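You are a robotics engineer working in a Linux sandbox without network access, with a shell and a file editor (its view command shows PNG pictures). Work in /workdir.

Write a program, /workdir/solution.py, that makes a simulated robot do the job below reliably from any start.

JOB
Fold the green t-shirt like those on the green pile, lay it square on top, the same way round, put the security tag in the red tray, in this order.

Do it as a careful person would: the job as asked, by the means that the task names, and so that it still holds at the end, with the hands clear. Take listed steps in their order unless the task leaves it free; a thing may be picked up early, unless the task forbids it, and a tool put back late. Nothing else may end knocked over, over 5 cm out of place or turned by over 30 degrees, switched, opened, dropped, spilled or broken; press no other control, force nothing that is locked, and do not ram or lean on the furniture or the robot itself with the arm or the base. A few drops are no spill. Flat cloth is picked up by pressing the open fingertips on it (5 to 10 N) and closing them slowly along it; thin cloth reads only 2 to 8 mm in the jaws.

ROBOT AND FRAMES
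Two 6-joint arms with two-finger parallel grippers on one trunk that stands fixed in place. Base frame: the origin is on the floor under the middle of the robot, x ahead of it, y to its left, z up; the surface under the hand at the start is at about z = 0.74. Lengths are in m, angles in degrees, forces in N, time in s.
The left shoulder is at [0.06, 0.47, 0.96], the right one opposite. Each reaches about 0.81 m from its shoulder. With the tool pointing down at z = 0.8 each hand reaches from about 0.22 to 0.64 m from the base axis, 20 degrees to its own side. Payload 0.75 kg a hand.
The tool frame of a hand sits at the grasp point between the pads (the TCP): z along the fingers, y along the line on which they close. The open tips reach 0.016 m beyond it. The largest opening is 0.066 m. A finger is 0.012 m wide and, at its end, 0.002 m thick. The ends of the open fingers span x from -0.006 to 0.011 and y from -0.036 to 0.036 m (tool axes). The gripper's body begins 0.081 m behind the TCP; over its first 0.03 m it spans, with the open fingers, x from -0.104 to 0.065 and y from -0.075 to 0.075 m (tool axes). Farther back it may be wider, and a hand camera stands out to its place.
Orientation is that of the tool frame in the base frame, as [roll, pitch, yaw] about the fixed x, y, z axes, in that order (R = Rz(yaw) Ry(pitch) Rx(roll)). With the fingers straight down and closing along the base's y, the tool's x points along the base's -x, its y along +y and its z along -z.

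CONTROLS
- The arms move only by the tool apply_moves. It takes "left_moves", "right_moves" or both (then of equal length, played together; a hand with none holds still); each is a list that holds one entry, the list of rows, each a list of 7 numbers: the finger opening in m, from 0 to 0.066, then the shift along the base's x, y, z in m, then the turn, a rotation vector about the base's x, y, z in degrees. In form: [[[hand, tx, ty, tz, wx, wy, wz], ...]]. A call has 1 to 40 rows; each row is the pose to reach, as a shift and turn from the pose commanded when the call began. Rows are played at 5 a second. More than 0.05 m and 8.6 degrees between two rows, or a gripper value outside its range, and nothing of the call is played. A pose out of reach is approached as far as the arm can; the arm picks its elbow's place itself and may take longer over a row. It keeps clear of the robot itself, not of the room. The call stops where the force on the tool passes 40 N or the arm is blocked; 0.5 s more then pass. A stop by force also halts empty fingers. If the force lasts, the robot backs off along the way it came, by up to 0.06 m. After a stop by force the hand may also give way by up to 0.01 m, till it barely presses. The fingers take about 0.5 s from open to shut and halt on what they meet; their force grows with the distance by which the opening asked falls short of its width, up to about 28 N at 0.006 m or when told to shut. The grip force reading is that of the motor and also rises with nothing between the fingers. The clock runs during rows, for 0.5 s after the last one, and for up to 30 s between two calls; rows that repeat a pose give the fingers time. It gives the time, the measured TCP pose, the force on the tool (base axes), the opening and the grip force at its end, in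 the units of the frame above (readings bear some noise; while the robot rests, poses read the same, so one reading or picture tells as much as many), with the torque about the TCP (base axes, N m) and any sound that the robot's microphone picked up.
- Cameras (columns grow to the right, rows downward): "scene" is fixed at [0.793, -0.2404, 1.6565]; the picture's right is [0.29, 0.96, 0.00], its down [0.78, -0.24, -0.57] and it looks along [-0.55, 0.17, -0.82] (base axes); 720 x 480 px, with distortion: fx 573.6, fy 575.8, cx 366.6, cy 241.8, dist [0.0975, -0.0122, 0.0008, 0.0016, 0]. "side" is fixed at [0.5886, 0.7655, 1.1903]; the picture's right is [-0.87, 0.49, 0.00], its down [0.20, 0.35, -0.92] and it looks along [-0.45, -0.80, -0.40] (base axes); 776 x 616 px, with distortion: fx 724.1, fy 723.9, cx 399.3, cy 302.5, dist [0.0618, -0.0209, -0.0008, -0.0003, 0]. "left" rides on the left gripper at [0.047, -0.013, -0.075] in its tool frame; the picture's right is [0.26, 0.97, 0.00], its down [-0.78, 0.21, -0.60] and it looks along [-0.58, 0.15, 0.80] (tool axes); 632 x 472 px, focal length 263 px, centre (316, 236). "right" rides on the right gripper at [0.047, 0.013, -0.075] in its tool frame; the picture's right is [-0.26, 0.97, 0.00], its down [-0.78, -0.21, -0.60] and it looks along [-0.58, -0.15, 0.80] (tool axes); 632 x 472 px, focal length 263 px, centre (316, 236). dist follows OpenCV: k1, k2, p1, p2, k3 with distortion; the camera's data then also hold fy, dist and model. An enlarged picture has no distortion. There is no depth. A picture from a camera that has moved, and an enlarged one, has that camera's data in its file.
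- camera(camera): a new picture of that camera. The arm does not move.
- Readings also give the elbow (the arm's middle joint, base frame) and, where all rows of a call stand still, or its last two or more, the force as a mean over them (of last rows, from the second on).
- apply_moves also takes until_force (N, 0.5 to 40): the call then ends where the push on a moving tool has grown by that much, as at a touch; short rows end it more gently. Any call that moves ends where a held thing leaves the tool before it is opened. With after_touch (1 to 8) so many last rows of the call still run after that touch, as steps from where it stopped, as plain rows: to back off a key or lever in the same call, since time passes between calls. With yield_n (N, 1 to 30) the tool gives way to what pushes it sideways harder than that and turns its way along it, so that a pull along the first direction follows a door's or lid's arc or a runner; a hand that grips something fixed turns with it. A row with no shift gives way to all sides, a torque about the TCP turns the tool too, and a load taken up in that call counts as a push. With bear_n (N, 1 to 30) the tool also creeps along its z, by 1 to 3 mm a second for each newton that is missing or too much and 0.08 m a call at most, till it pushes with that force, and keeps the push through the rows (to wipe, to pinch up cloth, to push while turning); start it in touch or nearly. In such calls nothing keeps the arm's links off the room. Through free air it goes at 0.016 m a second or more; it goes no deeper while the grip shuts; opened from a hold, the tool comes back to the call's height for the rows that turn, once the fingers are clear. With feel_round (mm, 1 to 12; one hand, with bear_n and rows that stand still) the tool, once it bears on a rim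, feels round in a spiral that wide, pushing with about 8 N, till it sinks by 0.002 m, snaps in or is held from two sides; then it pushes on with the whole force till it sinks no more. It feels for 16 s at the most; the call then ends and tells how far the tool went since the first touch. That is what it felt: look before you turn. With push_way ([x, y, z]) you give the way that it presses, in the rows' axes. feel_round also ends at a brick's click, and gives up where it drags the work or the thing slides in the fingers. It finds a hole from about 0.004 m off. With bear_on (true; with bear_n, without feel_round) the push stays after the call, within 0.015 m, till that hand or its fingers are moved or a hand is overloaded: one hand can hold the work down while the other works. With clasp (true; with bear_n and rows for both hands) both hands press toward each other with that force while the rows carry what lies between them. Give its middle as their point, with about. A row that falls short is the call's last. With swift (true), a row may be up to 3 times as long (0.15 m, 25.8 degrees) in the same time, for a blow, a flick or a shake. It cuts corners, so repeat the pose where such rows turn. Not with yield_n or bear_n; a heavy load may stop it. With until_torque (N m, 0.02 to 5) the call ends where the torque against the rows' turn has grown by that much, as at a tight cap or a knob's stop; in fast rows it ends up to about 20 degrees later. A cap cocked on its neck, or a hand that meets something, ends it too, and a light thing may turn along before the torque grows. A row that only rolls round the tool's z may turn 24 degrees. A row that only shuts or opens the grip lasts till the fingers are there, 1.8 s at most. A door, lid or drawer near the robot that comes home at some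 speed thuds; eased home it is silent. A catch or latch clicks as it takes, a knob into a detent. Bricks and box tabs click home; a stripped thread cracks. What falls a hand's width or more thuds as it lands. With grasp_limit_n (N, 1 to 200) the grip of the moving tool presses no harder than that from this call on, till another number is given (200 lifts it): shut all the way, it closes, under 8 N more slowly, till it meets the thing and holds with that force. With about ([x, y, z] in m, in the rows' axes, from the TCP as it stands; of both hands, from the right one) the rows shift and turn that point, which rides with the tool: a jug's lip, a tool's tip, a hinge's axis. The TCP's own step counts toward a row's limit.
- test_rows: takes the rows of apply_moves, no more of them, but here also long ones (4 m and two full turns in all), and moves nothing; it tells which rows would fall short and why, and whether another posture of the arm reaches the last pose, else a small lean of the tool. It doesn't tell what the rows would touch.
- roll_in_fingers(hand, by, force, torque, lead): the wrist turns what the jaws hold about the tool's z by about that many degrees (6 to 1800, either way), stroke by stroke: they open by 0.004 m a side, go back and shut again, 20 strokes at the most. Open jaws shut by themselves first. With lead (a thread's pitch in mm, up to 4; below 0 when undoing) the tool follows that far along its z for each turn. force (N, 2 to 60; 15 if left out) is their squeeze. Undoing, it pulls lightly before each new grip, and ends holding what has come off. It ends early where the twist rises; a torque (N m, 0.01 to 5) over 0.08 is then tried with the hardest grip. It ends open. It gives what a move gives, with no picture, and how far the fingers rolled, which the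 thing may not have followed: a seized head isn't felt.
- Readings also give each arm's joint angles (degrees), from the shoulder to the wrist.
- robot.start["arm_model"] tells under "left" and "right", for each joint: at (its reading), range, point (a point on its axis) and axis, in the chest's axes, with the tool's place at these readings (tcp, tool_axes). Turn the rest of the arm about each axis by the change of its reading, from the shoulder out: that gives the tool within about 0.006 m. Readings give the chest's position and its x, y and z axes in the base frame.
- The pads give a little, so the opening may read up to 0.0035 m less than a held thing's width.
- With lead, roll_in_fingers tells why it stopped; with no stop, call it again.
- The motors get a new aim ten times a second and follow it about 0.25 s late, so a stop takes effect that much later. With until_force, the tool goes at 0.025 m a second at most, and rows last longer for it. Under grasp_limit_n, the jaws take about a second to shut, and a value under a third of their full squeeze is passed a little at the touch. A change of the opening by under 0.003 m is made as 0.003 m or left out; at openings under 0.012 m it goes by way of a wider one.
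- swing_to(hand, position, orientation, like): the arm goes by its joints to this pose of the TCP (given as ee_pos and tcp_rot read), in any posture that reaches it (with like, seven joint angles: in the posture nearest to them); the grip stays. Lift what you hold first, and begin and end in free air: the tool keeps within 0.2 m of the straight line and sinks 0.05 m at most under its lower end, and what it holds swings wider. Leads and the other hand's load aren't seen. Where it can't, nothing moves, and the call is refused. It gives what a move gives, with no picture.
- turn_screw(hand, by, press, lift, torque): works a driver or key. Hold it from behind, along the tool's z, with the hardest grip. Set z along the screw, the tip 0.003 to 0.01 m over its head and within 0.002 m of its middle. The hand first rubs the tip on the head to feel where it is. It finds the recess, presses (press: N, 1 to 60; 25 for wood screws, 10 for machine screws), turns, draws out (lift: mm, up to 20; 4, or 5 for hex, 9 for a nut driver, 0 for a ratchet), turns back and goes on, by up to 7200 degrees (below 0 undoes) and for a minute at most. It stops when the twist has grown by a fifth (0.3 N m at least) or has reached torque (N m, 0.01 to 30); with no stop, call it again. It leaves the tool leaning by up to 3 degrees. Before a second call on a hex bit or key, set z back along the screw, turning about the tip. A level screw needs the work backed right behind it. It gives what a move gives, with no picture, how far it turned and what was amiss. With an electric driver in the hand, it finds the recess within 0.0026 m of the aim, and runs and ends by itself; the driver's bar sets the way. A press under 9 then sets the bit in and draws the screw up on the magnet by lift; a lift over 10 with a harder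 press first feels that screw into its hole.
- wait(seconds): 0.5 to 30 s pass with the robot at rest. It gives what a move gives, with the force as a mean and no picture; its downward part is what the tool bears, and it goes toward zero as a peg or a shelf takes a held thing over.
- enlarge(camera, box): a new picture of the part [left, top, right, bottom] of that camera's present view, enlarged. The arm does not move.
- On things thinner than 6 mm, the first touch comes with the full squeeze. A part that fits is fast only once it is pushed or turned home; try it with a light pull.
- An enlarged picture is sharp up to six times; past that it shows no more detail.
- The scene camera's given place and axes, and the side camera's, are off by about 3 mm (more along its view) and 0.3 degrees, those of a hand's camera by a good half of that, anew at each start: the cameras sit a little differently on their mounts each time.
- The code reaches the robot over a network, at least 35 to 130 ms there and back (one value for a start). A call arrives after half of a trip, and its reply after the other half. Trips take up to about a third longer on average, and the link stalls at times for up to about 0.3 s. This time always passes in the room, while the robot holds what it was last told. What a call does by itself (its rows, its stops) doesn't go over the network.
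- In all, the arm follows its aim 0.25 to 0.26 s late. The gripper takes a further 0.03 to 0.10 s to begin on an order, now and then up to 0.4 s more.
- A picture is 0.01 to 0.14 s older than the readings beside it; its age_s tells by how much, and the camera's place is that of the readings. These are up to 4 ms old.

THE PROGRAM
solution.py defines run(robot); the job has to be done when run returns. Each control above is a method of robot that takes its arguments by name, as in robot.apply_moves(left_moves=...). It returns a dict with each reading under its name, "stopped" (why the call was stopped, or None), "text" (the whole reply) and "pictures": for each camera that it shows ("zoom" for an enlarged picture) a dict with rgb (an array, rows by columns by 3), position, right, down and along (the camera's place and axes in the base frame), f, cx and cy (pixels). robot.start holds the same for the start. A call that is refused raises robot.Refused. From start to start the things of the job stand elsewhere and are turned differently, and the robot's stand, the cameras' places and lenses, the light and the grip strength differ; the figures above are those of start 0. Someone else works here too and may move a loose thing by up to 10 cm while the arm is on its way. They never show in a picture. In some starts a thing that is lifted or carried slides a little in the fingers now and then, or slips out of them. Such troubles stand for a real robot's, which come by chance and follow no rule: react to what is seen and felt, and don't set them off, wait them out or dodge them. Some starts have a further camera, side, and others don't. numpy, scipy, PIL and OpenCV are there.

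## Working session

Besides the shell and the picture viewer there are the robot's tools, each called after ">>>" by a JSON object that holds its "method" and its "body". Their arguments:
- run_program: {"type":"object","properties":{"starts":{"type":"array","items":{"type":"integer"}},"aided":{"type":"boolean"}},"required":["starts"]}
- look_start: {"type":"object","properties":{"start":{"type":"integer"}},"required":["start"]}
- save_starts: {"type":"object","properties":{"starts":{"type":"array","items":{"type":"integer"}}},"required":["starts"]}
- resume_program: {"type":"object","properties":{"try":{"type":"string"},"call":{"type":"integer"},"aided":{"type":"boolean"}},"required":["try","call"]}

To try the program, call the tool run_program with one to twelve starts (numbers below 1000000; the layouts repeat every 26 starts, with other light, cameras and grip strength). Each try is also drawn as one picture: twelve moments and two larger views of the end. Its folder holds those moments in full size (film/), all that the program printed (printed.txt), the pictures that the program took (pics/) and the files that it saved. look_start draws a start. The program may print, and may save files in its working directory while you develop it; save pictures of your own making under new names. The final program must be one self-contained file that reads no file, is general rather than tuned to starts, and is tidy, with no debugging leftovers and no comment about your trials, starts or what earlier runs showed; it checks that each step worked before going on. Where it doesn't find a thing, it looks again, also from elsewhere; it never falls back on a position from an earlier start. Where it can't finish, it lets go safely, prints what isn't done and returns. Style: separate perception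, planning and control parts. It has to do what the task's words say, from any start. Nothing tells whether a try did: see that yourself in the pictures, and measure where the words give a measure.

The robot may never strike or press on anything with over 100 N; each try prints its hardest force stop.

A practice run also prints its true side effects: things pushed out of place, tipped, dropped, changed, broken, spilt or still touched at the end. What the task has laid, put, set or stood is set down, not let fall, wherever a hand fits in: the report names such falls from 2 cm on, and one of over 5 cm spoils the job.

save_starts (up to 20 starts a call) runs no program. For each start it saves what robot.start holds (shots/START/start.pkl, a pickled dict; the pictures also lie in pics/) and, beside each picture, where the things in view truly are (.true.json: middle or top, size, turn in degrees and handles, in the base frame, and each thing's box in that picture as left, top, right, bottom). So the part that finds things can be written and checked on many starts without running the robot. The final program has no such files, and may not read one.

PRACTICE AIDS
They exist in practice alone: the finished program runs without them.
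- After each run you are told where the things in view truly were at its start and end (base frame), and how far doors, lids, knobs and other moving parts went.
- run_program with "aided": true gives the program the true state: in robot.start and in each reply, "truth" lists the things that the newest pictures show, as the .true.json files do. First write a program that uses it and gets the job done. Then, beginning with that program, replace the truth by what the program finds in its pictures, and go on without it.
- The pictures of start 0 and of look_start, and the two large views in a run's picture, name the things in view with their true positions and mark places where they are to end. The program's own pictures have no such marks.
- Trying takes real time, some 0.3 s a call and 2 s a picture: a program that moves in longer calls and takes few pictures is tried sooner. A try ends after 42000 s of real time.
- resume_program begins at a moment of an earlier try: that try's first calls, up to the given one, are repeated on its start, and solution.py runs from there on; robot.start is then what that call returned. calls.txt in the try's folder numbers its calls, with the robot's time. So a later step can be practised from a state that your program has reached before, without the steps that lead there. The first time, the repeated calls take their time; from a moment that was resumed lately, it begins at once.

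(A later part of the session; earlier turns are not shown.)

```bash
cd /workdir && cat src/c_plan.py src/d_control.py
```

```text
# ======================================================================
# Planning: postures
# ======================================================================

Pinch = namedtuple("Pinch", "hand spot yaw lean cost")
Hold = namedtuple("Hold", "tip yaw lean lean_to", defaults=(None, 0.0, None))
GRIPPER_BODY = np.array([[x, y, -0.081] for x in (-0.104, 0.065) for y in (-0.075, 0.075)]
                        + [[0.07, y, -0.06] for y in (-0.035, 0.035)])


def looking(hand, position, target, yaw):
    """The tool pose at a position that has a target in the clear part of its camera's picture."""
    sight = np.asarray(target) - position
    lean = np.degrees(np.arctan2(np.hypot(sight[0], sight[1]), -sight[2]))
    return Pose(np.asarray(position, float), tool(yaw, lean, bearing(sight)) @ rot_y(3.0))


def survey_poses(hand):
    """Varied postures from which a hand's camera sees the table."""
    side = SIDE[hand]
    places = (((0.34, 0.16, 1.17), (0.42, 0.05), 0), ((0.30, 0.34, 1.12), (0.48, 0.15), -35),
              ((0.34, 0.52, 1.15), (0.38, 0.35), 10), ((0.52, 0.46, 1.12), (0.60, 0.42), 0),
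              ((0.50, 0.26, 1.06), (0.47, 0.28), -45), ((0.40, 0.30, 1.05), (0.38, 0.12), 25),
              ((0.45, 0.17, 1.15), (0.62, 0.08), 0))
    return [looking(hand, np.array([p[0], side * p[1], p[2]]), at((t[0], side * t[1]), TABLE_Z), side * yaw)
            for p, t, yaw in places]


def tip_pose(tip, R):
    return Pose(np.asarray(tip, float) - TIP * R[:, 2], R)


def pinch_at(hand, spot, closing=None, slack=90.0, z=TABLE_Z):
    """The Pinch with both fingertips on a spot that closes within slack of a heading; None if out of reach."""
    outward = heading(hand, spot)
    if distance(spot, SHOULDER[hand][:2]) > 0.76:
        return None
    closing = outward + 90.0 if closing is None else closing
    options = []
    for yaw in outward + wrap(closing - 90.0 + np.arange(0.0, 360.0, 10.0) - outward):
        off = abs((yaw - closing) % 180.0 - 90.0)
        if off <= slack and abs(yaw - outward) < 125.0:
            options += [(abs(lean - 5.0) / 30.0 + off / max(slack, 20.0) + abs(yaw - outward) / 300.0, yaw, lean)
                        for lean in np.arange(-30.0, 45.1, 5.0)]
    for cost, yaw, lean in sorted(options):
        if min(leeway(hand, tip_pose(at(spot, height), tool(yaw, lean))) for height in (z - 0.003, z + 0.04)) > 1.0:
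            return Pinch(hand, at(spot, z), yaw, lean, cost)
    return None


def reaches(hand, tip):
    return leeway(hand, carrying(hand, tip, heading(hand, tip))) > 1.0


def carrying(hand, tip, yaw, lean=0.0, lean_to=None):
    """The pose with the fingertips at a point, leaning outward from the one wished as far as the reach asks."""
    wish, outward = tool(yaw, lean, lean_to), heading(hand, tip)
    best, most = None, -np.inf
    for tilt in sorted(np.arange(-40.0, 111.0, 5.0), key=abs):
        pose = tip_pose(tip, turn_matrix(at(-across(direction(outward)), 0.0) * tilt) @ wish)
        room = min(leeway(hand, pose), 1000.0 * (clearance(pose) - TABLE_Z))
        if room > 3.0:
            return pose
        shortfall = room - 1000.0 * max(0.0, distance(pose.p - WRIST * pose.R[:, 2], SHOULDER[hand]) - 0.6)
        if shortfall > most:
            best, most = pose, shortfall
    return best


def clearance(pose):
    """The height of the lowest point of the gripper's body and camera."""
    return float((GRIPPER_BODY @ pose.R[2]).min() + pose.p[2])


def arc(start, end, rise, count=6):
    """Points on a flattened half circle from one point to another."""
    return [start + (end - start) * (1 - np.cos(angle)) / 2 + UP * rise * np.sin(angle)
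            for angle in np.linspace(0.0, np.pi, count + 1)[1:]]


# ======================================================================
# Planning: where the shirt is spread, and how it is folded
# ======================================================================

SHIRT_OUTLINE = both_halves(HALF_SHIRT)


def gap(polygon, other):
    """The least distance between two polygons; negative where they overlap."""
    contour = np.asarray(polygon, np.float32) * 1000.0
    return min(-cv2.pointPolygonTest(contour, tuple(1000.0 * point), True)
               for point in along_path(np.vstack([other, other[:1]]))) / 1000.0


def work_place(near_edge, obstacles):
    """The frame for the spread shirt: as near the robot and its middle as the things on its right allow."""
    for y in np.arange(0.0, 0.16, 0.01):
        frame = np.array([max(near_edge + 0.015, 0.26) + SHIRT_LENGTH, y, 0.0])
        if all(gap(placed(SHIRT_OUTLINE, frame), polygon) > 0.035 for polygon in obstacles):
            break
    return frame


def tray_berth(tray, place, near_edge, left_edge):
    """Where the tray stands out of the shirt's way; None if it does so already."""
    swept = cv2.convexHull(placed(SHIRT_OUTLINE, place).astype(np.float32))[:, 0]
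    if tray[1] > place[1] and gap(swept, rectangle(*TRAY_SIZE[:2], tray)) > 0.07:
        return None
    return np.array([max(near_edge + 0.1, 0.33), min(left_edge - 0.07, place[1] + 0.37), 0.0])


def farthest_for_both(y, span, z):
    """The largest x at which both hands reach their ends of a span."""
    return next((x for x in np.arange(0.74, 0.4, -0.01)
                 if all(reaches(hand, np.array([x, y + SIDE[hand] * span / 2, z])) for hand in HANDS)), 0.4)


def mirrored(point, frame, side):
    return placed(seen_from(point, frame) * [1, -1] + [0, 2 * side * FOLD], frame)


def side_fold(cloth, frame, side, first):
    """(Pinch, goal) that folds in what stands out most on one side of the strip; None if nothing does."""
    local = seen_from(cloth.outline, frame)
    out = side * local[:, 1] - FOLD
    if out.max() < 0.012:
        return None
    hem = cloth.near_end(frame)
    at_hem = not first and local[np.argmax(out), 0] < hem + 0.11
    if first:
        merit = out - 0.35 * np.abs(local[:, 0] + 0.12)
    else:
        merit = out - 0.8 * (local[:, 0] - hem) if at_hem else out
    options = []
    for index in [i for i in np.argsort(-merit) if out[i] > 0.4 * out.max()][:120:4]:
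        spot = cloth.outline[index] + 0.011 * cloth.inward(cloth.outline[index])
        goal = placed([hem + 0.015, side * 0.03], frame) if at_hem else mirrored(spot, frame, side)
        for hand in HANDS:
            if reaches(hand, at(goal, TABLE_Z + 0.03)):
                pinch = pinch_at(hand, spot, frame[2] + 90.0, 50.0)
                if pinch:
                    strain = max(0.0, distance(goal, SHOULDER[hand][:2]) - 0.62)
                    options.append((0.008 * pinch.cost + 0.15 * strain - merit[index], pinch, goal))
        if len(options) > 8:
            break
    if not options:
        raise Trouble("a side of the shirt is out of reach")
    return min(options, key=lambda option: option[0])[1:]


# ======================================================================
# Control: the arms and the cameras
# ======================================================================

Step = namedtuple("Step", "p R grip speed", defaults=(None, None, None, 0.24))
ROW_TIME = 0.2


class Arms:
    """Moves the hands to true poses and keeps track of what they were last told."""

    def __init__(self, robot, calibration):
        self.robot, self.calibration = robot, calibration
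        self.state = robot.start
        self.aim = {hand: self.read(hand) for hand in HANDS}
        self.grip = {hand: OPEN for hand in HANDS}

    def read(self, hand):
        turn = Rotation.from_euler("xyz", self.state[hand + "_tcp_rot"], degrees=True)
        return Pose(np.array(self.state[hand + "_ee_pos"]), turn.as_matrix())

    def pose(self, hand):
        return self.calibration.arms[hand].true(self.read(hand))

    def goal(self, hand):
        return self.calibration.arms[hand].true(self.aim[hand])

    def tip(self, hand):
        pose = self.pose(hand)
        return pose.p + TIP * pose.R[:, 2]

    def width(self, hand):
        return self.state[hand + "_width"]

    def rows(self, steps):
        """Read-frame poses and openings, row by row, for lists of steps that the hands take together."""
        poses = {hand: self.goal(hand) for hand in steps}
        rows = {hand: [] for hand in steps}
        for together in zip(*steps.values()):
            count, legs = 1, {}
            for hand, step in zip(steps, together):
                start = poses[hand]
                end = Pose(start.p if step.p is None else np.asarray(step.p, float),
                           start.R if step.R is None else step.R)
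                turn = turn_vector(end.R @ start.R.T)
                count = max(count, distance(end.p, start.p) / (step.speed * ROW_TIME), np.linalg.norm(turn) / 7.8)
                legs[hand], poses[hand] = (start, end.p - start.p, turn), end
                if step.grip is not None:
                    self.grip[hand] = step.grip
            count = int(np.ceil(count - 1e-6))
            for hand, (start, shift, turn) in legs.items():
                for part in np.arange(1, count + 1) / count:
                    pose = Pose(start.p + shift * part, turn_matrix(turn * part) @ start.R)
                    rows[hand].append((self.calibration.arms[hand].read(pose), self.grip[hand]))
        return self.spaced(rows)

    def spaced(self, rows):
        """The same rows, with more between those that lie too far apart."""
        result = {hand: [] for hand in rows}
        last = {hand: self.aim[hand] for hand in rows}
        for together in zip(*rows.values()):
            legs = {hand: (pose.p - last[hand].p, turn_vector(pose.R @ last[hand].R.T), grip)
                    for hand, (pose, grip) in zip(rows, together)}
            count = max(int(max(np.linalg.norm(shift) / 0.0498, np.linalg.norm(turn) / 8.5)) + 1
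                        for shift, turn, _ in legs.values())
            for hand, (shift, turn, grip) in legs.items():
                result[hand] += [(Pose(last[hand].p + shift * part, turn_matrix(turn * part) @ last[hand].R), grip)
                                 for part in np.arange(1, count + 1) / count]
                last[hand] = result[hand][-1][0]
        return result

    def move(self, steps, **options):
        """Plays {hand: [Step, ...]}; returns why it stopped, or None."""
        rows = self.rows(steps)
        for first in range(0, len(next(iter(rows.values()))), 40):
            moves = {hand + "_moves": [[[float(grip), *map(float, pose.p - self.aim[hand].p),
                                         *map(float, turn_vector(pose.R @ self.aim[hand].R.T))]
                                        for pose, grip in rows[hand][first:first + 40]]] for hand in rows}
            self.state = self.robot.apply_moves(**moves, **options)
            lost = self.state["stopped"] or "bear_n" in options
            for hand in rows:
                self.aim[hand] = rows[hand][first:first + 40][-1][0]
                self.take_up(hand, 1.0 if lost else 0.4)
            if self.state["stopped"]:
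                break
        return self.state["stopped"]

    def take_up(self, hand, share):
        """Moves the pose that a hand is believed to be told toward the one that it reads."""
        aim, read = self.aim[hand], self.read(hand)
        self.aim[hand] = Pose(aim.p + share * (read.p - aim.p),
                              turn_matrix(share * turn_vector(read.R @ aim.R.T)) @ aim.R)

    def go(self, hand, *steps, **options):
        return self.move({hand: list(steps)}, **options)


class Eyes:
    """Takes pictures and gives them their true camera poses."""

    def __init__(self, robot, arms, calibration):
        self.robot, self.arms, self.calibration = robot, arms, calibration
        self.fixed = [name for name in ("scene", "side") if name in robot.start["pictures"]]
        self.fingers = {}

    def view(self, name):
        picture = self.robot.camera(camera=name)["pictures"][name]
        view = View(name, picture, self.arms.read(name) if name in HANDS else None)
        view.pose = self.calibration.camera(view)
        if name in self.fingers:
            view.hide(self.fingers[name])
        return view

    def learn_fingers(self, views):
        """The open fingers are what stays dark in all pictures of a hand's camera."""
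        for hand in HANDS:
            own = [view for view in views if view.name == hand]
            dark = np.max([view.image.max(2) for view in own], axis=0) < 0.45
            self.fingers[hand] = grown(opened(dark, 2), 4)
            for view in own:
                view.hide(self.fingers[hand])


def to(pose, grip=None, speed=0.24):
    return Step(pose.p, pose.R, grip, speed)


class Hands:
    """What the hands do with things: look at them, pinch, carry and let go."""

    SAFE_Z = TABLE_Z + 0.14

    def __init__(self, arms, eyes):
        self.arms, self.eyes = arms, eyes
        self.yaw = {hand: 0.0 for hand in HANDS}
        self.holding = set()

    def must(self, steps, **options):
        stopped = self.arms.move(steps, **options)
        if stopped:
            raise Trouble(stopped)

    def travel(self, poses, grip=OPEN):
        """Takes empty hands to poses, rising clear of the table's things first."""
        steps = {}
        for hand, pose in poses.items():
            now = self.arms.goal(hand)
            tip = now.p + TIP * now.R[:, 2]
            low = tip[2] < self.SAFE_Z - 0.01
            steps[hand] = [to(carrying(hand, at(tip, self.SAFE_Z), self.yaw[hand]) if low else now),
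                           to(pose, grip[hand] if isinstance(grip, dict) else grip)]
        self.must(steps)

    def resting(self, hand):
        return carrying(hand, np.array([0.33, 0.4 * SIDE[hand], 1.06]), 0.0)

    def views(self, places):
        """Pictures from hands that stand with their fingertips at points, as upright as they can."""
        self.travel({hand: carrying(hand, np.asarray(tip, float), 0.0) for hand, tip in places.items()})
        return [self.eyes.view(hand) for hand in places]

    def hover(self, pinches, opening):
        """Brings hands over their spots while an idle hand gets out of the way; returns what they see."""
        poses = {hand: self.resting(hand) for hand in HANDS if hand not in self.holding}
        for pinch in pinches:
            poses[pinch.hand] = carrying(pinch.hand, pinch.spot + 0.1 * UP, pinch.yaw, pinch.lean)
            self.yaw[pinch.hand] = pinch.yaw
        self.travel(poses, {hand: opening if hand in [p.hand for p in pinches] else OPEN for hand in poses})
        return [self.eyes.view(pinch.hand) for pinch in pinches]

    def pinch(self, pinches, opening):
        """Presses the open fingertips on cloth and closes them slowly along it."""
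        self.must({p.hand: [to(tip_pose(p.spot + height * UP, tool(p.yaw, p.lean)), None, speed)
                            for height, speed in ((0.035, 0.2), (0.003, 0.1))] for p in pinches})
        self.must({p.hand: [Step(grip=part * opening) for part in (1, 1, 0.75, 0.5, 0.25, 0, 0)] for p in pinches},
                  bear_n=6, push_way=[0, 0, -1])
        self.holding |= {p.hand for p in pinches}
        self.check_hold()

    def check_hold(self):
        for hand in self.holding:
            if self.arms.width(hand) < 0.001:
                raise Trouble(f"the {hand} hand holds no cloth")

    def carry(self, paths, speed=0.24, **options):
        """Moves holding hands through lists of Holds, or of points for their fingertips."""
        steps = {hand: [] for hand in paths}
        for hand, path in paths.items():
            for hold in path:
                hold = hold if isinstance(hold, Hold) else Hold(hold)
                self.yaw[hand] = self.yaw[hand] if hold.yaw is None else hold.yaw
                steps[hand].append(to(carrying(hand, np.asarray(hold.tip, float), self.yaw[hand], *hold[2:]), None, speed))
        self.must(steps, **options)
        self.check_hold()

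    def release(self, away=(0.0, 0.0), opening=0.026):
        """Opens the holding hands and draws them off the cloth."""
        hands, self.holding = self.holding, set()
        self.must({hand: [Step(grip=opening), Step(), Step(self.arms.goal(hand).p + at(away, 0.025), speed=0.12),
                          to(carrying(hand, self.arms.tip(hand) + at(away, 0.1), self.yaw[hand]))] for hand in hands})

    def shift_tray(self, start, end):
        """Lifts the tray a little by its left wall and sets it down in another frame."""
        yaw = wrap(2 * start[2]) / 2
        turned = yaw + wrap(2 * (end[2] - yaw)) / 2
        wall = [0.0, TRAY_SIZE[1] / 2 - 0.003]
        here, there = (at(placed(wall, (*frame[:2], angle)), TABLE_Z + 0.013)
                       for frame, angle in ((start, yaw), (end, turned)))
        self.travel({"left": carrying("left", here + 0.12 * UP, yaw)}, 0.04)
        self.must({"left": [to(carrying("left", here + 0.04 * UP, yaw)), to(carrying("left", here, yaw), None, 0.1)]})
        self.must({"left": [Step(grip=0.0), Step()]}, grasp_limit_n=12)
        self.must({"left": [to(carrying("left", here + 0.012 * UP, yaw), None, 0.1),
                            to(carrying("left", there + 0.012 * UP, turned), None, 0.2),
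                            to(carrying("left", there, turned), None, 0.1)]})
        self.must({"left": [Step(grip=0.035), Step(), to(carrying("left", there + 0.06 * UP, turned))]}, grasp_limit_n=200)
        self.yaw["left"] = turned
```

```bash
cd /workdir && cat src/a_geometry.py
```

```text
"""Fold the green t-shirt, lay it on the green pile, put the security tag in the red tray."""
from collections import namedtuple

import cv2
import numpy as np
from scipy import ndimage
from scipy.optimize import least_squares, minimize
from scipy.spatial.transform import Rotation

# ======================================================================
# Geometry and kinematics
# ======================================================================

HANDS = ("left", "right")
SIDE = {"left": 1.0, "right": -1.0}
OTHER = {"left": "right", "right": "left"}
SHOULDER = {hand: np.array([0.06, 0.47 * SIDE[hand], 0.96]) for hand in HANDS}
UPPER_ARM, FOREARM, WRIST = 0.30594, 0.3, 0.2
UPPER_ARM_BEND = 11.31
JOINT_LOW = np.array([-170.0, -100.0, 14.0, -170.0, -100.0, -170.0])
JOINT_HIGH = np.array([170.0, 68.0, 170.0, 170.0, 122.0, 170.0])
FINGERS_DOWN = np.diag([-1.0, 1.0, -1.0])
TIP = 0.016                 # the fingertips reach this far beyond the TCP
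OPEN = 0.066
TABLE_Z = 0.74
UP = np.array([0.0, 0.0, 1.0])

Pose = namedtuple("Pose", "p R")


class Trouble(Exception):
    """A step did not work."""


def rot_z(degrees):
    c, s = np.cos(np.radians(degrees)), np.sin(np.radians(degrees))
    return np.array([[c, -s, 0.0], [s, c, 0.0], [0.0, 0.0, 1.0]])


def rot_y(degrees):
    c, s = np.cos(np.radians(degrees)), np.sin(np.radians(degrees))
    return np.array([[c, 0.0, s], [0.0, 1.0, 0.0], [-s, 0.0, c]])


def turn_matrix(vector):
    """The rotation of a rotation vector in degrees."""
    return cv2.Rodrigues(np.radians(np.asarray(vector, float)))[0]


def turn_vector(matrix):
    return Rotation.from_matrix(matrix).as_rotvec(degrees=True)


def wrap(degrees):
    return (degrees + 180.0) % 360.0 - 180.0


def bearing(vector):
    return np.degrees(np.arctan2(vector[1], vector[0]))


def direction(degrees):
    return np.array([np.cos(np.radians(degrees)), np.sin(np.radians(degrees))])


def unit(vector):
    return vector / (np.linalg.norm(vector) + 1e-12)


def across(vector):
    """The plane vector a quarter turn to the left."""
    return np.array([-vector[1], vector[0]])


def distance(a, b):
    return float(np.linalg.norm(np.asarray(a) - np.asarray(b)))


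def at(xy, z):
    return np.array([xy[0], xy[1], z], float)


def placed(points, frame):
    """Plane points given in a frame (x, y, yaw), in the base frame."""
    return np.asarray(points, float) @ rot_z(frame[2])[:2, :2].T + np.asarray(frame[:2])


def seen_from(points, frame):
    """Plane points given in the base frame, in a frame (x, y, yaw)."""
    return (np.asarray(points, float) - np.asarray(frame[:2])) @ rot_z(frame[2])[:2, :2]


def tool(yaw, lean=0.0, lean_to=None):
    """Fingers down, closing across the heading yaw, then leaning to point toward lean_to."""
    axis = at(-across(direction(yaw if lean_to is None else lean_to)), 0.0)
    return turn_matrix(axis * lean) @ rot_z(yaw) @ FINGERS_DOWN


def heading(hand, point):
    return bearing(np.asarray(point)[:2] - SHOULDER[hand][:2])


def arm_points(hand, q):
    """Elbow and wrist centre at the joint angles q."""
    waist = rot_z(q[0])
    elbow = SHOULDER[hand] + UPPER_ARM * waist @ rot_y(q[1] + UPPER_ARM_BEND)[:, 2]
    return elbow, elbow + FOREARM * waist @ rot_y(q[1] + q[2])[:, 2]


def forward(hand, q):
    R = rot_z(q[0]) @ rot_y(q[1] + q[2]) @ rot_z(q[3]) @ rot_y(q[4]) @ rot_z(q[5])
    return Pose(arm_points(hand, q)[1] + WRIST * R[:, 2], R)


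def inverse(hand, pose):
    """Joint angles with the elbow up and the forearm unflipped; too far a pose stretches the arm."""
    v = pose.p - WRIST * pose.R[:, 2] - SHOULDER[hand]
    out, span = np.hypot(v[0], v[1]), np.linalg.norm(v)
    cosine = (UPPER_ARM ** 2 + span ** 2 - FOREARM ** 2) / (2 * UPPER_ARM * span)
    upper = np.arctan2(out, v[2]) - np.arccos(np.clip(cosine, -1.0, 1.0))
    fore = np.degrees(np.arctan2(out - UPPER_ARM * np.sin(upper), v[2] - UPPER_ARM * np.cos(upper)))
    shoulder = np.degrees(upper) - UPPER_ARM_BEND
    W = (rot_z(bearing(v)) @ rot_y(fore)).T @ pose.R
    roll, spin = bearing(W[:2, 2]), bearing((-W[2, 0], W[2, 1]))
    pitch = np.degrees(np.arccos(np.clip(W[2, 2], -1.0, 1.0)))
    if abs(roll) > 110.0:
        roll, pitch, spin = wrap(roll + 180.0), -pitch, wrap(spin + 180.0)
    return np.array([bearing(v), shoulder, fore - shoulder, roll, pitch, spin])


def leeway(hand, pose):
    """Degrees by which the arm stays inside its limits and off its stretched postures."""
    q = inverse(hand, pose)
    return min((q - JOINT_LOW).min(), (JOINT_HIGH - q).min(), q[4] - 8.0, 80.0 - abs(q[3]))


class ArmErrors:
    """The offsets between an arm's read and true joint angles, and of its camera on its mount."""

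    def __init__(self, hand, values=None):
        self.hand = hand
        self.values = np.zeros(12) if values is None else np.asarray(values, float)

    def shifted(self, pose, sign, q=None):
        q = inverse(self.hand, pose) if q is None else q
        before, after = forward(self.hand, q), forward(self.hand, q + sign * self.values[:6])
        return Pose(pose.p + after.p - before.p, after.R @ before.R.T @ pose.R)

    def true(self, read, q=None):
        return self.shifted(read, 1.0, q)

    def read(self, true):
        return self.shifted(true, -1.0)

    def camera(self, read, camera, q=None):
        """The true pose of the camera whose pose was given beside the tool pose read."""
        true = self.true(read, q)
        offset = read.R.T @ (camera.p - read.p) + self.values[9:]
        return Pose(true.p + true.R @ offset, true.R @ turn_matrix(self.values[6:9]) @ read.R.T @ camera.R)
```

```bash
cd /workdir && cat src/b_vision.py
```

```text
# ======================================================================
# Perception: pictures and maps of the table
# ======================================================================

UNKNOWN, PLAIN, GREEN, RED, ORANGE, BLUE, GREY = range(7)
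CELL = 0.002
MAP_ORIGIN = np.array([0.08, -0.9])
MAP_SHAPE = (470, 860)


def disc(radius):
    return cv2.getStructuringElement(cv2.MORPH_ELLIPSE, (2 * int(radius) + 1,) * 2)


def grown(mask, radius):
    return cv2.dilate(mask.astype(np.uint8), disc(radius)) > 0


def opened(mask, radius):
    return cv2.morphologyEx(mask.astype(np.uint8), cv2.MORPH_OPEN, disc(radius)) > 0


def closed(mask, radius):
    return cv2.morphologyEx(mask.astype(np.uint8), cv2.MORPH_CLOSE, disc(radius)) > 0


def blobs(mask, least):
    """The connected parts of a mask with at least so many pixels, the largest first."""
    count, labels, stats, _ = cv2.connectedComponentsWithStats(mask.astype(np.uint8))
    order = sorted(range(1, count), key=lambda i: -stats[i, cv2.CC_STAT_AREA])
    return [labels == i for i in order if stats[i, cv2.CC_STAT_AREA] >= least]


def colour_classes(image):
    """Classes of the pixels of an image that is scaled so that the table reads 1."""
    r, g, b = image.transpose(2, 0, 1)
    top = image.max(2)
    classes = np.full(top.shape, UNKNOWN, np.uint8)
    classes[top > 0.2] = GREY
    classes[top > 0.62] = PLAIN
    classes[(g > 1.24 * np.maximum(r, b)) & (g - np.maximum(r, b) > 0.03)] = GREEN
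    classes[(b > 1.45 * r) & (b > 1.15 * g) & (b - r > 0.1)] = BLUE
    warm = (r > 1.45 * b) & (r > 1.25 * g) & (r - b > 0.15)
    classes[warm & (r > 1.5 * g)] = RED
    classes[warm & (g > 1.45 * b) & (r > 0.55)] = ORANGE
    return classes


class View:
    """A picture with the pose of its camera and the colour class of each pixel."""

    def __init__(self, name, picture, read=None):
        self.name, self.read = name, read
        self.given = Pose(np.array(picture["position"], float),
                          np.column_stack([picture[key] for key in ("right", "down", "along")]))
        self.pose = self.given
        self.focal = np.array([picture["f"], picture.get("fy", picture["f"])])
        self.centre = np.array([picture["cx"], picture["cy"]])
        self.dist = np.array(picture.get("dist", np.zeros(5)), float)
        self.image = picture["rgb"].astype(np.float32) / self.white(picture["rgb"])
        self.classes = colour_classes(cv2.GaussianBlur(self.image, (0, 0), 0.7))
        self.hidden = np.zeros(self.classes.shape, bool)

    def white(self, rgb):
        """The colour that the pale table has in this picture."""
        pixels = np.indices(rgb.shape[:2])[::-1, ::6, ::6].reshape(2, -1).T
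        colours = rgb[pixels[:, 1], pixels[:, 0]].astype(np.float32) + 1.0
        spots = self.on_plane(pixels.astype(float), TABLE_Z)
        pale = (colours.min(1) > 0.62 * colours.max(1)) & (colours.max(1) > 0.45 * np.percentile(colours, 99.5))
        on_table = pale & (np.abs(spots - [0.6, -0.05]) < [0.3, 0.55]).all(1)
        colours = colours[on_table if on_table.sum() > 100 else pale] if pale.sum() > 20 else np.full((1, 3), 200.0)
        level = colours.sum(1)
        return np.median(colours[level >= np.percentile(level, 40)], axis=0).astype(np.float32)

    def hide(self, mask):
        self.hidden |= mask
        self.classes[mask] = UNKNOWN

    def covered_by(self, solids):
        """The pixels that convex solids, each given by its corners, take up."""
        mask = np.zeros(self.classes.shape, np.uint8)
        for corners in solids:
            local = (corners - self.pose.p) @ self.pose.R
            if local[:, 2].max() > 0.03:
                pixels = local[:, :2] / np.maximum(local[:, 2:], 0.01) * self.focal + self.centre
                cv2.fillConvexPoly(mask, cv2.convexHull(pixels.astype(np.int32)), 1)
        return mask > 0

    def project(self, points, pose=None):
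        """Pixel coordinates of points; those behind or far beside the camera come out negative."""
        pose = pose or self.pose
        local = (np.asarray(points) - pose.p) @ pose.R
        xy = local[..., :2] / np.maximum(local[..., 2:], 1e-3)
        r2 = (xy ** 2).sum(-1, keepdims=True)
        if self.dist.any():
            k1, k2, p1, p2 = self.dist[:4]
            xy = xy * (1 + k1 * r2 + k2 * r2 ** 2 + 2 * (xy @ [p2, p1])[..., None]) + r2 * [p2, p1]
        return np.where(r2 < 4.0, xy * self.focal + self.centre - 0.5, -99.0)

    def rays(self, pixels):
        matrix = np.array([[self.focal[0], 0, self.centre[0]], [0, self.focal[1], self.centre[1]], [0, 0, 1]])
        xy = cv2.undistortPoints(np.reshape(pixels, (-1, 1, 2)) + 0.5, matrix, self.dist)[:, 0]
        return np.column_stack([xy, np.ones(len(xy))]) @ self.pose.R.T

    def on_plane(self, pixels, z):
        rays = self.rays(pixels)
        return (self.pose.p + rays * (z - self.pose.p[2]) / np.minimum(rays[:, 2:], -1e-3))[:, :2]

    def sample(self, layer, points, mode=cv2.INTER_NEAREST):
        """The values of a layer of this picture at a grid of points; zero outside of the picture."""
        return cv2.remap(layer, self.project(points).astype(np.float32), None, mode)


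def map_points(z):
    cells = np.indices(MAP_SHAPE, np.float32).transpose(1, 2, 0)
    return np.dstack([cells * CELL + MAP_ORIGIN, np.full(MAP_SHAPE, z)]).astype(np.float32)


def points_of(mask):
    return np.argwhere(mask) * CELL + MAP_ORIGIN


def cells_of(points):
    return (np.asarray(points) - MAP_ORIGIN) / CELL


def value_at(layer, points):
    cells = np.moveaxis(cells_of(points), -1, 0)
    values = ndimage.map_coordinates(layer.astype(np.float32, copy=False), cells.reshape(2, -1),
                                     order=1, mode="nearest")
    return values.reshape(cells.shape[1:])


def region(polygon):
    mask = np.zeros(MAP_SHAPE, np.uint8)
    cv2.fillPoly(mask, [np.round(cells_of(polygon)[:, ::-1] * 16).astype(np.int32)], 1, shift=4)
    return mask > 0


def rectangle(length, width, frame=(0.0, 0.0, 0.0)):
    return placed(np.array([[1, 1], [-1, 1], [-1, -1], [1, -1]]) * [length / 2, width / 2], frame)


def signed_distance(mask):
    """Distance to the outline of a mask in metres, negative inside."""
    inside, outside = (cv2.distanceTransform(m.astype(np.uint8), cv2.DIST_L2, 5) for m in (mask, ~mask))
    return np.where(mask, 0.5 - inside, outside - 0.5).astype(np.float32) * np.float32(CELL)


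def outline_of(mask):
    contours, _ = cv2.findContours(mask.astype(np.uint8), cv2.RETR_EXTERNAL, cv2.CHAIN_APPROX_NONE)
    return max(contours, key=len)[:, 0, ::-1] * CELL + MAP_ORIGIN


def colour_map(views, colours, z, solids=()):
    """Where the plane at height z has one of some colours in nearly all views, and where it is seen at all."""
    points = map_points(z)
    votes, against = np.zeros(MAP_SHAPE, np.float32), np.zeros(MAP_SHAPE, np.float32)
    for view in views:
        classes = view.sample(np.where(view.covered_by(solids), np.uint8(UNKNOWN), view.classes), points)
        weight = ((view.pose.p[2] - z) / np.linalg.norm(points - view.pose.p, axis=2)) ** 6
        match = np.isin(classes, colours)
        votes += weight * match
        against += weight * ~match * np.choose(classes, (0.0, 1.0, 1.0, 1.0, 1.0, 1.0, 0.3))
    return votes > 1.5 * against + 1e-4, votes + against > 1e-4


def top_picture(views, z):
    """The plane at height z seen from above, each cell from the view that shows it best."""
    points = map_points(z)
    picture, best = np.zeros(MAP_SHAPE + (3,), np.float32), np.zeros(MAP_SHAPE, np.float32)
    for view in views:
        clear = view.sample((~view.hidden).astype(np.uint8), points)
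        sight = np.linalg.norm(points - view.pose.p, axis=2)
        merit = clear * view.focal[0] ** 0.5 * (view.pose.p[2] - z) ** 2 / sight ** 3
        better = merit > best
        picture[better], best[better] = view.sample(view.image, points, cv2.INTER_LINEAR)[better], merit[better]
    return picture


# ======================================================================
# Perception: the tray, the tag, and the arms' errors measured on them
# ======================================================================

TRAY_SIZE = (0.14, 0.10, 0.03)
TAG_RADIUS, TAG_HEIGHT = 0.023, 0.023
PILE_SIZE, PILE_TOP = (0.229, 0.189), TABLE_Z + 0.062
RIM = np.array([direction(angle) for angle in range(0, 360, 30)])

Sighting = namedtuple("Sighting", "view kind spot pixel directions extents")


def rounded_rectangle(length, width, radius, z):
    ring = np.array([direction(angle + 0.01) for angle in range(0, 360, 15)])
    points = ring * radius + np.sign(ring) * [length / 2 - radius, width / 2 - radius]
    return np.column_stack([points, np.full(len(points), z)])


SHAPES = {
    "tray": np.vstack([rounded_rectangle(*TRAY_SIZE[:2], 0.012, TABLE_Z + TRAY_SIZE[2]),
                       rounded_rectangle(TRAY_SIZE[0] - 0.006, TRAY_SIZE[1] - 0.006, 0.012, TABLE_Z)]),
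    "tag": np.vstack([rounded_rectangle(2 * r, 2 * r, r, TABLE_Z + z) for r, z in
                      ((0.02, 0.0), (TAG_RADIUS, 0.005), (0.006, TAG_HEIGHT))]),
}


def sighting(view, kind, blob, z, whole):
    """A blob with its place on the plane z and its extents in the directions where nothing hides it."""
    pixels = np.argwhere(blob)[:, ::-1].astype(float)
    spots = view.on_plane(pixels[::max(1, len(pixels) // 300)], z)
    spot = spots.mean(0)
    if not (0.15 < spot[0] < 1.1 and abs(spot[1]) < 0.95) or kind == "tag" and (spot[0] > 0.75 or spot[1] > 0.6):
        return None, 0.0
    blocked = grown(np.pad(view.hidden | (view.classes == UNKNOWN) & ~grown(blob, 3), 1, constant_values=True), 4)
    blocked = blocked[1:-1, 1:-1]
    extents = pixels @ RIM.T
    free = np.array([not blocked[blob][extents[:, i] > extents[:, i].max() - 1].any() for i in range(len(RIM))])
    if free.sum() < (len(RIM) if whole else 5):
        return None, 0.0
    area = cv2.contourArea(cv2.convexHull(spots.astype(np.float32)))
    return Sighting(view, kind, spot, pixels.mean(0), RIM[free], extents.max(0)[free] + 0.3), area


def sightings_in(view):
    """What looks like the tray, the tag or the orange print of a pile."""
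    found = []
    for blob in blobs(closed(view.classes == RED, 2), 150)[:4]:
        seen, area = sighting(view, "tray", blob, TABLE_Z + 0.02, False)
        if 0.006 < area < 0.03:
            found.append(seen)
    dull = (view.classes == GREY) | (view.classes == UNKNOWN) & ~view.hidden
    for blob in blobs(opened(dull, 2), 40)[:25]:
        if blob.sum() < 9000 and (view.classes[grown(blob, 7) & ~grown(blob, 4)] == PLAIN).mean() > 0.9:
            core = blob & (view.image.mean(2) < (np.median(view.image[blob].mean(1)) + 0.8) / 2)
            seen, area = sighting(view, "tag", core, TABLE_Z + 0.008, True)
            if 0.0009 < area < 0.004:
                found.append(seen)
    for blob in blobs(view.classes == ORANGE, 12)[:6]:
        around = view.classes[grown(blob, 8) & ~grown(blob, 4)]
        for kind, colour in (("green print", GREEN), ("blue print", BLUE)):
            if (around == colour).mean() > 0.55:
                seen, area = sighting(view, kind, blob, TABLE_Z + 0.07, True)
                if 0.0003 < area < 0.004:
                    found.append(seen)
    return found


def agreeing(sightings, kind, within):
    """The largest group of sightings of a kind that lie close together."""
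    same = [s for s in sightings if s.kind == kind]
    return max(([s for s in same if distance(s.spot, t.spot) < within] for t in same), key=len, default=[])


def misfit(seen, state, camera):
    """Pixel errors of a sighting of a thing at (x, y, yaw), or of a print at (x, y, z)."""
    if seen.kind not in SHAPES:
        return 2.0 * (seen.view.project(state, camera) - seen.pixel)
    points = SHAPES[seen.kind] @ rot_z(state[2]).T + at(state, 0.0)
    return 0.7 * ((seen.view.project(points, camera) @ seen.directions.T).max(0) - seen.extents)


def locate(group):
    """The state of the one thing that a group of sightings shows."""
    spot = np.median([s.spot for s in group], axis=0)
    if group[0].kind not in SHAPES:
        return np.r_[spot, TABLE_Z + 0.07]
    yaws = (0.0, 60.0, 120.0) if group[0].kind == "tray" else (0.0,)
    fits = [least_squares(lambda x: np.concatenate([misfit(s, x, s.view.pose) for s in group] + [[1e-3 * (x[2] - yaw)]]),
                          np.r_[spot, yaw], loss="soft_l1", x_scale=[0.01, 0.01, 5.0]) for yaw in yaws]
    return min(fits, key=lambda fit: fit.cost).x


class Calibration:
    """The errors of both arms and of the fixed cameras, fitted to sightings of things at rest."""

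    ARM_SPREAD = np.r_[1.0, 1.0, 1.5, 4.0, 3.0, 3.0, [0.2] * 3, [0.002] * 3]
    MOUNT_SPREAD = np.r_[[0.3] * 3, [0.003] * 3]

    def __init__(self):
        self.arms = {hand: ArmErrors(hand) for hand in HANDS}
        self.mounts = {}
        self.things = {}
        self.error = np.inf

    def camera(self, view, q=None):
        if view.name in HANDS:
            return self.arms[view.name].camera(view.read, view.given, q)
        mount = self.mounts.get(view.name, np.zeros(6))
        return Pose(view.given.p + mount[3:], turn_matrix(mount[:3]) @ view.given.R)

    def fit(self, views, within):
        sightings = [s for view in views for s in sightings_in(view)]
        groups = {kind: agreeing(sightings, kind, within) for kind in ("tray", "tag", "green print", "blue print")}
        groups = {kind: group for kind, group in groups.items() if len(group) >= 2}
        if not groups:
            return
        fixed = sorted({view.name for view in views} - set(HANDS))
        joints = {view: inverse(view.name, view.read) for view in views if view.name in HANDS}
        guess = np.concatenate([locate(group) for group in groups.values()])
        spread = np.concatenate([self.ARM_SPREAD] * 2 + [self.MOUNT_SPREAD] * len(fixed)
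                                + [[0.2, 0.2, 90.0 if kind in SHAPES else 0.03] for kind in groups])
        first = len(spread) - len(guess)

        def residuals(x):
            values = x * spread
            self.arms = {hand: ArmErrors(hand, values[12 * i:12 * i + 12]) for i, hand in enumerate(HANDS)}
            self.mounts = dict(zip(fixed, values[24:first].reshape(-1, 6)))
            self.things = dict(zip(groups, (guess + values[first:]).reshape(-1, 3)))
            cameras = {view: self.camera(view, joints.get(view)) for view in views}
            errors = [misfit(s, self.things[s.kind], cameras[s.view]) for group in groups.values() for s in group]
            return np.concatenate(errors + [x])

        x = np.zeros(len(spread))
        for loss, scale in (("soft_l1", 15.0), ("soft_l1", 3.0), ("cauchy", 2.0)):
            x = least_squares(residuals, x, loss=loss, f_scale=scale, ftol=1e-3, max_nfev=10).x
        self.error = float(np.mean(np.abs(residuals(x)[:-len(spread)])))
        for view in views:
            view.pose = self.camera(view)


# ======================================================================
# Perception: the table and the pile
# ======================================================================

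def table_edges(views):
    """The near, left and right edge of the table: straight steps in brightness on which the views agree."""
    points = map_points(TABLE_Z)
    steps, counts = np.zeros((2,) + MAP_SHAPE), np.zeros((2,) + MAP_SHAPE)
    for view in views:
        level = np.log(cv2.GaussianBlur(view.sample(view.image.mean(2), points, cv2.INTER_LINEAR), (0, 0), 1.0) + 0.05)
        usable = ~grown(view.sample(np.uint8(~view.hidden & np.isin(view.classes, (UNKNOWN, PLAIN, GREY))), points) == 0, 5)
        for axis in (0, 1):
            steps[axis] += usable * np.clip(np.roll(level, -3, axis) - np.roll(level, 3, axis), -0.12, 0.12)
            counts[axis] += usable
    x, y = points[:, 0, 0], points[0, :, 1]
    along_y, along_x = np.abs(y + 0.05) < 0.42, np.abs(x - 0.5) < 0.2
    near = steps[0][:, along_y].sum(1) / (counts[0][:, along_y].sum(1) + 400)
    side = steps[1][along_x].sum(0) / (counts[1][along_x].sum(0) + 100)
    near, side = (ndimage.gaussian_filter1d(profile, 1.5) for profile in (near, side))

    def first_step(places, strength):
        strong = np.flatnonzero(strength > max(0.03, 0.45 * strength.max()))
        return places[strong[0]] if len(strong) else places[-1]

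    return (float(first_step(x[x < 0.42][::-1], near[x < 0.42][::-1])),
            float(first_step(y[y > 0.3], -side[y > 0.3])),
            float(first_step(y[y < -0.4][::-1], side[y < -0.4][::-1])))


def block(length, width, frame, top):
    """The corners of a box that stands on the table."""
    return np.array([at(corner, z) for corner in rectangle(length, width, frame) for z in (TABLE_Z, top)])


def fit_outline(field, points, guess, spread=(0.05, 0.05, 20.0), scale=0.004):
    """The frame near a guess that puts points on the outline whose signed distance is the field."""
    def residuals(x):
        return np.r_[value_at(field, placed(points, guess + x * spread)) / scale, 0.7 * x]

    x = np.zeros(3)
    for loss, width in (("soft_l1", 2.0), ("cauchy", 1.0)):
        x = least_squares(residuals, x, loss=loss, f_scale=width, diff_step=None, jac="3-point", max_nfev=40).x
    return guess + x * spread


def along_path(corners, step=0.01):
    """Points at even steps along a chain of corners."""
    corners = np.asarray(corners, float)
    return np.vstack([np.linspace(a, b, max(2, int(distance(a, b) / step) + 1))[:-1]
                      for a, b in zip(corners[:-1], corners[1:])] + [corners[-1:]])


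def green_patches(views, z, solids=()):
    """The patches of green cloth with their prints, the largest first, and where the plane is seen."""
    mask, seen = colour_map(views, (GREEN, ORANGE), z, solids)
    return [ndimage.binary_fill_holes(blob) for blob in blobs(opened(closed(mask, 2), 1), 500)], seen


def find_pile(views):
    """The frame of the pile's top shirt, x toward its collar: the green rectangle that bears a print. Or None."""
    prints = colour_map(views, (ORANGE,), PILE_TOP - 0.005)[0]
    for patch in green_patches(views, PILE_TOP - 0.008)[0]:
        centre, sides, angle = cv2.minAreaRect(outline_of(patch).astype(np.float32))
        if (prints & patch).sum() < 20 or not 0.15 < min(sides) < max(sides) < 0.34:
            continue
        to_collar = bearing(np.array(centre) - points_of(prints & patch).mean(0))
        guess = np.r_[centre, to_collar + wrap(4 * (angle - to_collar)) / 4]
        return fit_outline(signed_distance(patch), along_path(rectangle(*PILE_SIZE)[[0, 1, 2, 3, 0]]), guess)
    return None


# ======================================================================
# Perception: the shirt
# ======================================================================

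# Half of the flat shirt's outline. The frame sits between the collar's points, with x away from the hem.
SHIRT_LENGTH, HEM_WIDTH = 0.43, 0.314
FOLD = PILE_SIZE[1] / 2
HALF_SHIRT = np.array([(-0.014, 0.0), (-0.011, 0.028), (0.0, 0.045), (-0.012, 0.057), (-0.045, 0.13),
                       (-0.105, 0.24), (-0.19, 0.195), (-0.188, 0.16), (-SHIRT_LENGTH, HEM_WIDTH / 2),
                       (-SHIRT_LENGTH, 0.0)])


def both_halves(points):
    return np.vstack([points, np.asarray(points)[::-1] * [1, -1]])


class Cloth:
    """The loose shirt as it is seen from above."""

    def __init__(self, mask, printed):
        self.mask, self.printed = mask, printed
        self.field = signed_distance(mask)
        self.outline = outline_of(mask)
        self.centre = points_of(mask).mean(0)
        self.area = mask.sum() * CELL ** 2

    def share(self, polygon):
        """The part of a polygon that the cloth covers."""
        inside = region(polygon)
        return (inside & self.mask).sum() / max(inside.sum(), 1)

    def inward(self, point, radius=0.03):
        """The way into the cloth from a point of its outline."""
        cells = points_of(self.mask)
        return unit(cells[np.linalg.norm(cells - point, axis=1) < radius].mean(0) - point)

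    def tips(self):
        """The points that stand out from the bulk, the sharpest first."""
        out = value_at(signed_distance(opened(self.mask, 0.045 / CELL)), self.outline)
        out = ndimage.gaussian_filter1d(out + 0.1 * np.linalg.norm(self.outline - self.centre, axis=1), 2, mode="wrap")
        peaks = np.flatnonzero(out == ndimage.maximum_filter1d(out, 41, mode="wrap"))
        return self.outline[peaks[np.argsort(-out[peaks])]]

    def hems(self):
        """Frames of straight edges as wide as the hem with square sides, x into the cloth, with their misfit."""
        half = HEM_WIDTH / 2
        shape = along_path([(0.12, half), (0.0, half), (0.0, -half), (0.12, -half)])
        found = []
        for yaw in range(0, 360, 20):
            local = seen_from(self.outline, (0.0, 0.0, yaw))
            end = local[local[:, 0] < local[:, 0].min() + 0.08]
            guess = np.r_[placed([local[:, 0].min() + 0.02, (end[:, 1].min() + end[:, 1].max()) / 2], (0, 0, yaw)), yaw]
            frame = fit_outline(self.field, shape, guess)
            misfit = np.minimum(np.abs(value_at(self.field, placed(shape, frame))), 0.03).mean()
            if all(distance(frame[:2], other[:2]) > 0.05 for _, other in found):
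                found.append((misfit, frame))
        return sorted(found, key=lambda item: item[0])

    def corner(self, frame, way):
        """The point of the outline that lies farthest out one way, near the origin of a frame."""
        near = self.outline[np.linalg.norm(self.outline - frame[:2], axis=1) < 0.07]
        return near[np.argmax(seen_from(near, frame) @ way)] if len(near) else np.asarray(frame[:2])

    def fit(self, guess, folded=()):
        """The frame of the spread shirt, of which the sides given as +1 or -1 are folded in."""
        crease = along_path([(-0.05, FOLD), (-0.3, FOLD)])
        side = np.vstack([along_path(HALF_SHIRT[3:5]), along_path([HALF_SHIRT[7], (-0.38, HEM_WIDTH / 2)])])
        collar = along_path(np.vstack([HALF_SHIRT[:4], [(-0.022, 0.08)]]), 0.004)
        shape = np.vstack([np.vstack([collar, crease if sign in folded else side]) * [1, sign] for sign in (1, -1)])
        return fit_outline(self.field, shape, guess)

    def collar_end(self, frame):
        """A frame moved along its axis to the far end of the cloth."""
        local = seen_from(points_of(self.mask), frame)
        local = local[np.abs(local[:, 1]) < max(0.15, np.abs(local[:, 1]).min() + 0.05)]
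        end = local[:, 0].max()
        shoulders = local[local[:, 0] > end - 0.04, 1]
        return np.r_[placed([end, (shoulders.min() + shoulders.max()) / 2], frame), frame[2]]

    def near_end(self, frame):
        """How far back along the axis of a frame the cloth reaches."""
        reach = np.arange(-0.6, 0.0, CELL)
        return float(np.median([reach[np.argmax(value_at(self.field, placed(np.column_stack(
            [reach, np.full(len(reach), off)]), frame)) < 0)] for off in (-0.015, 0.0, 0.015)]))


def find_cloth(views, solids, z=TABLE_Z + 0.004):
    """The largest patch of green on the table beside some solids, or None."""
    patches = [p for p in green_patches(views, z, solids)[0] if points_of(p)[:, 0].mean() < 0.85]
    if not patches:
        return None
    return Cloth(patches[0], (colour_map(views, (ORANGE,), z, solids)[0] & patches[0]).sum() > 30)
```

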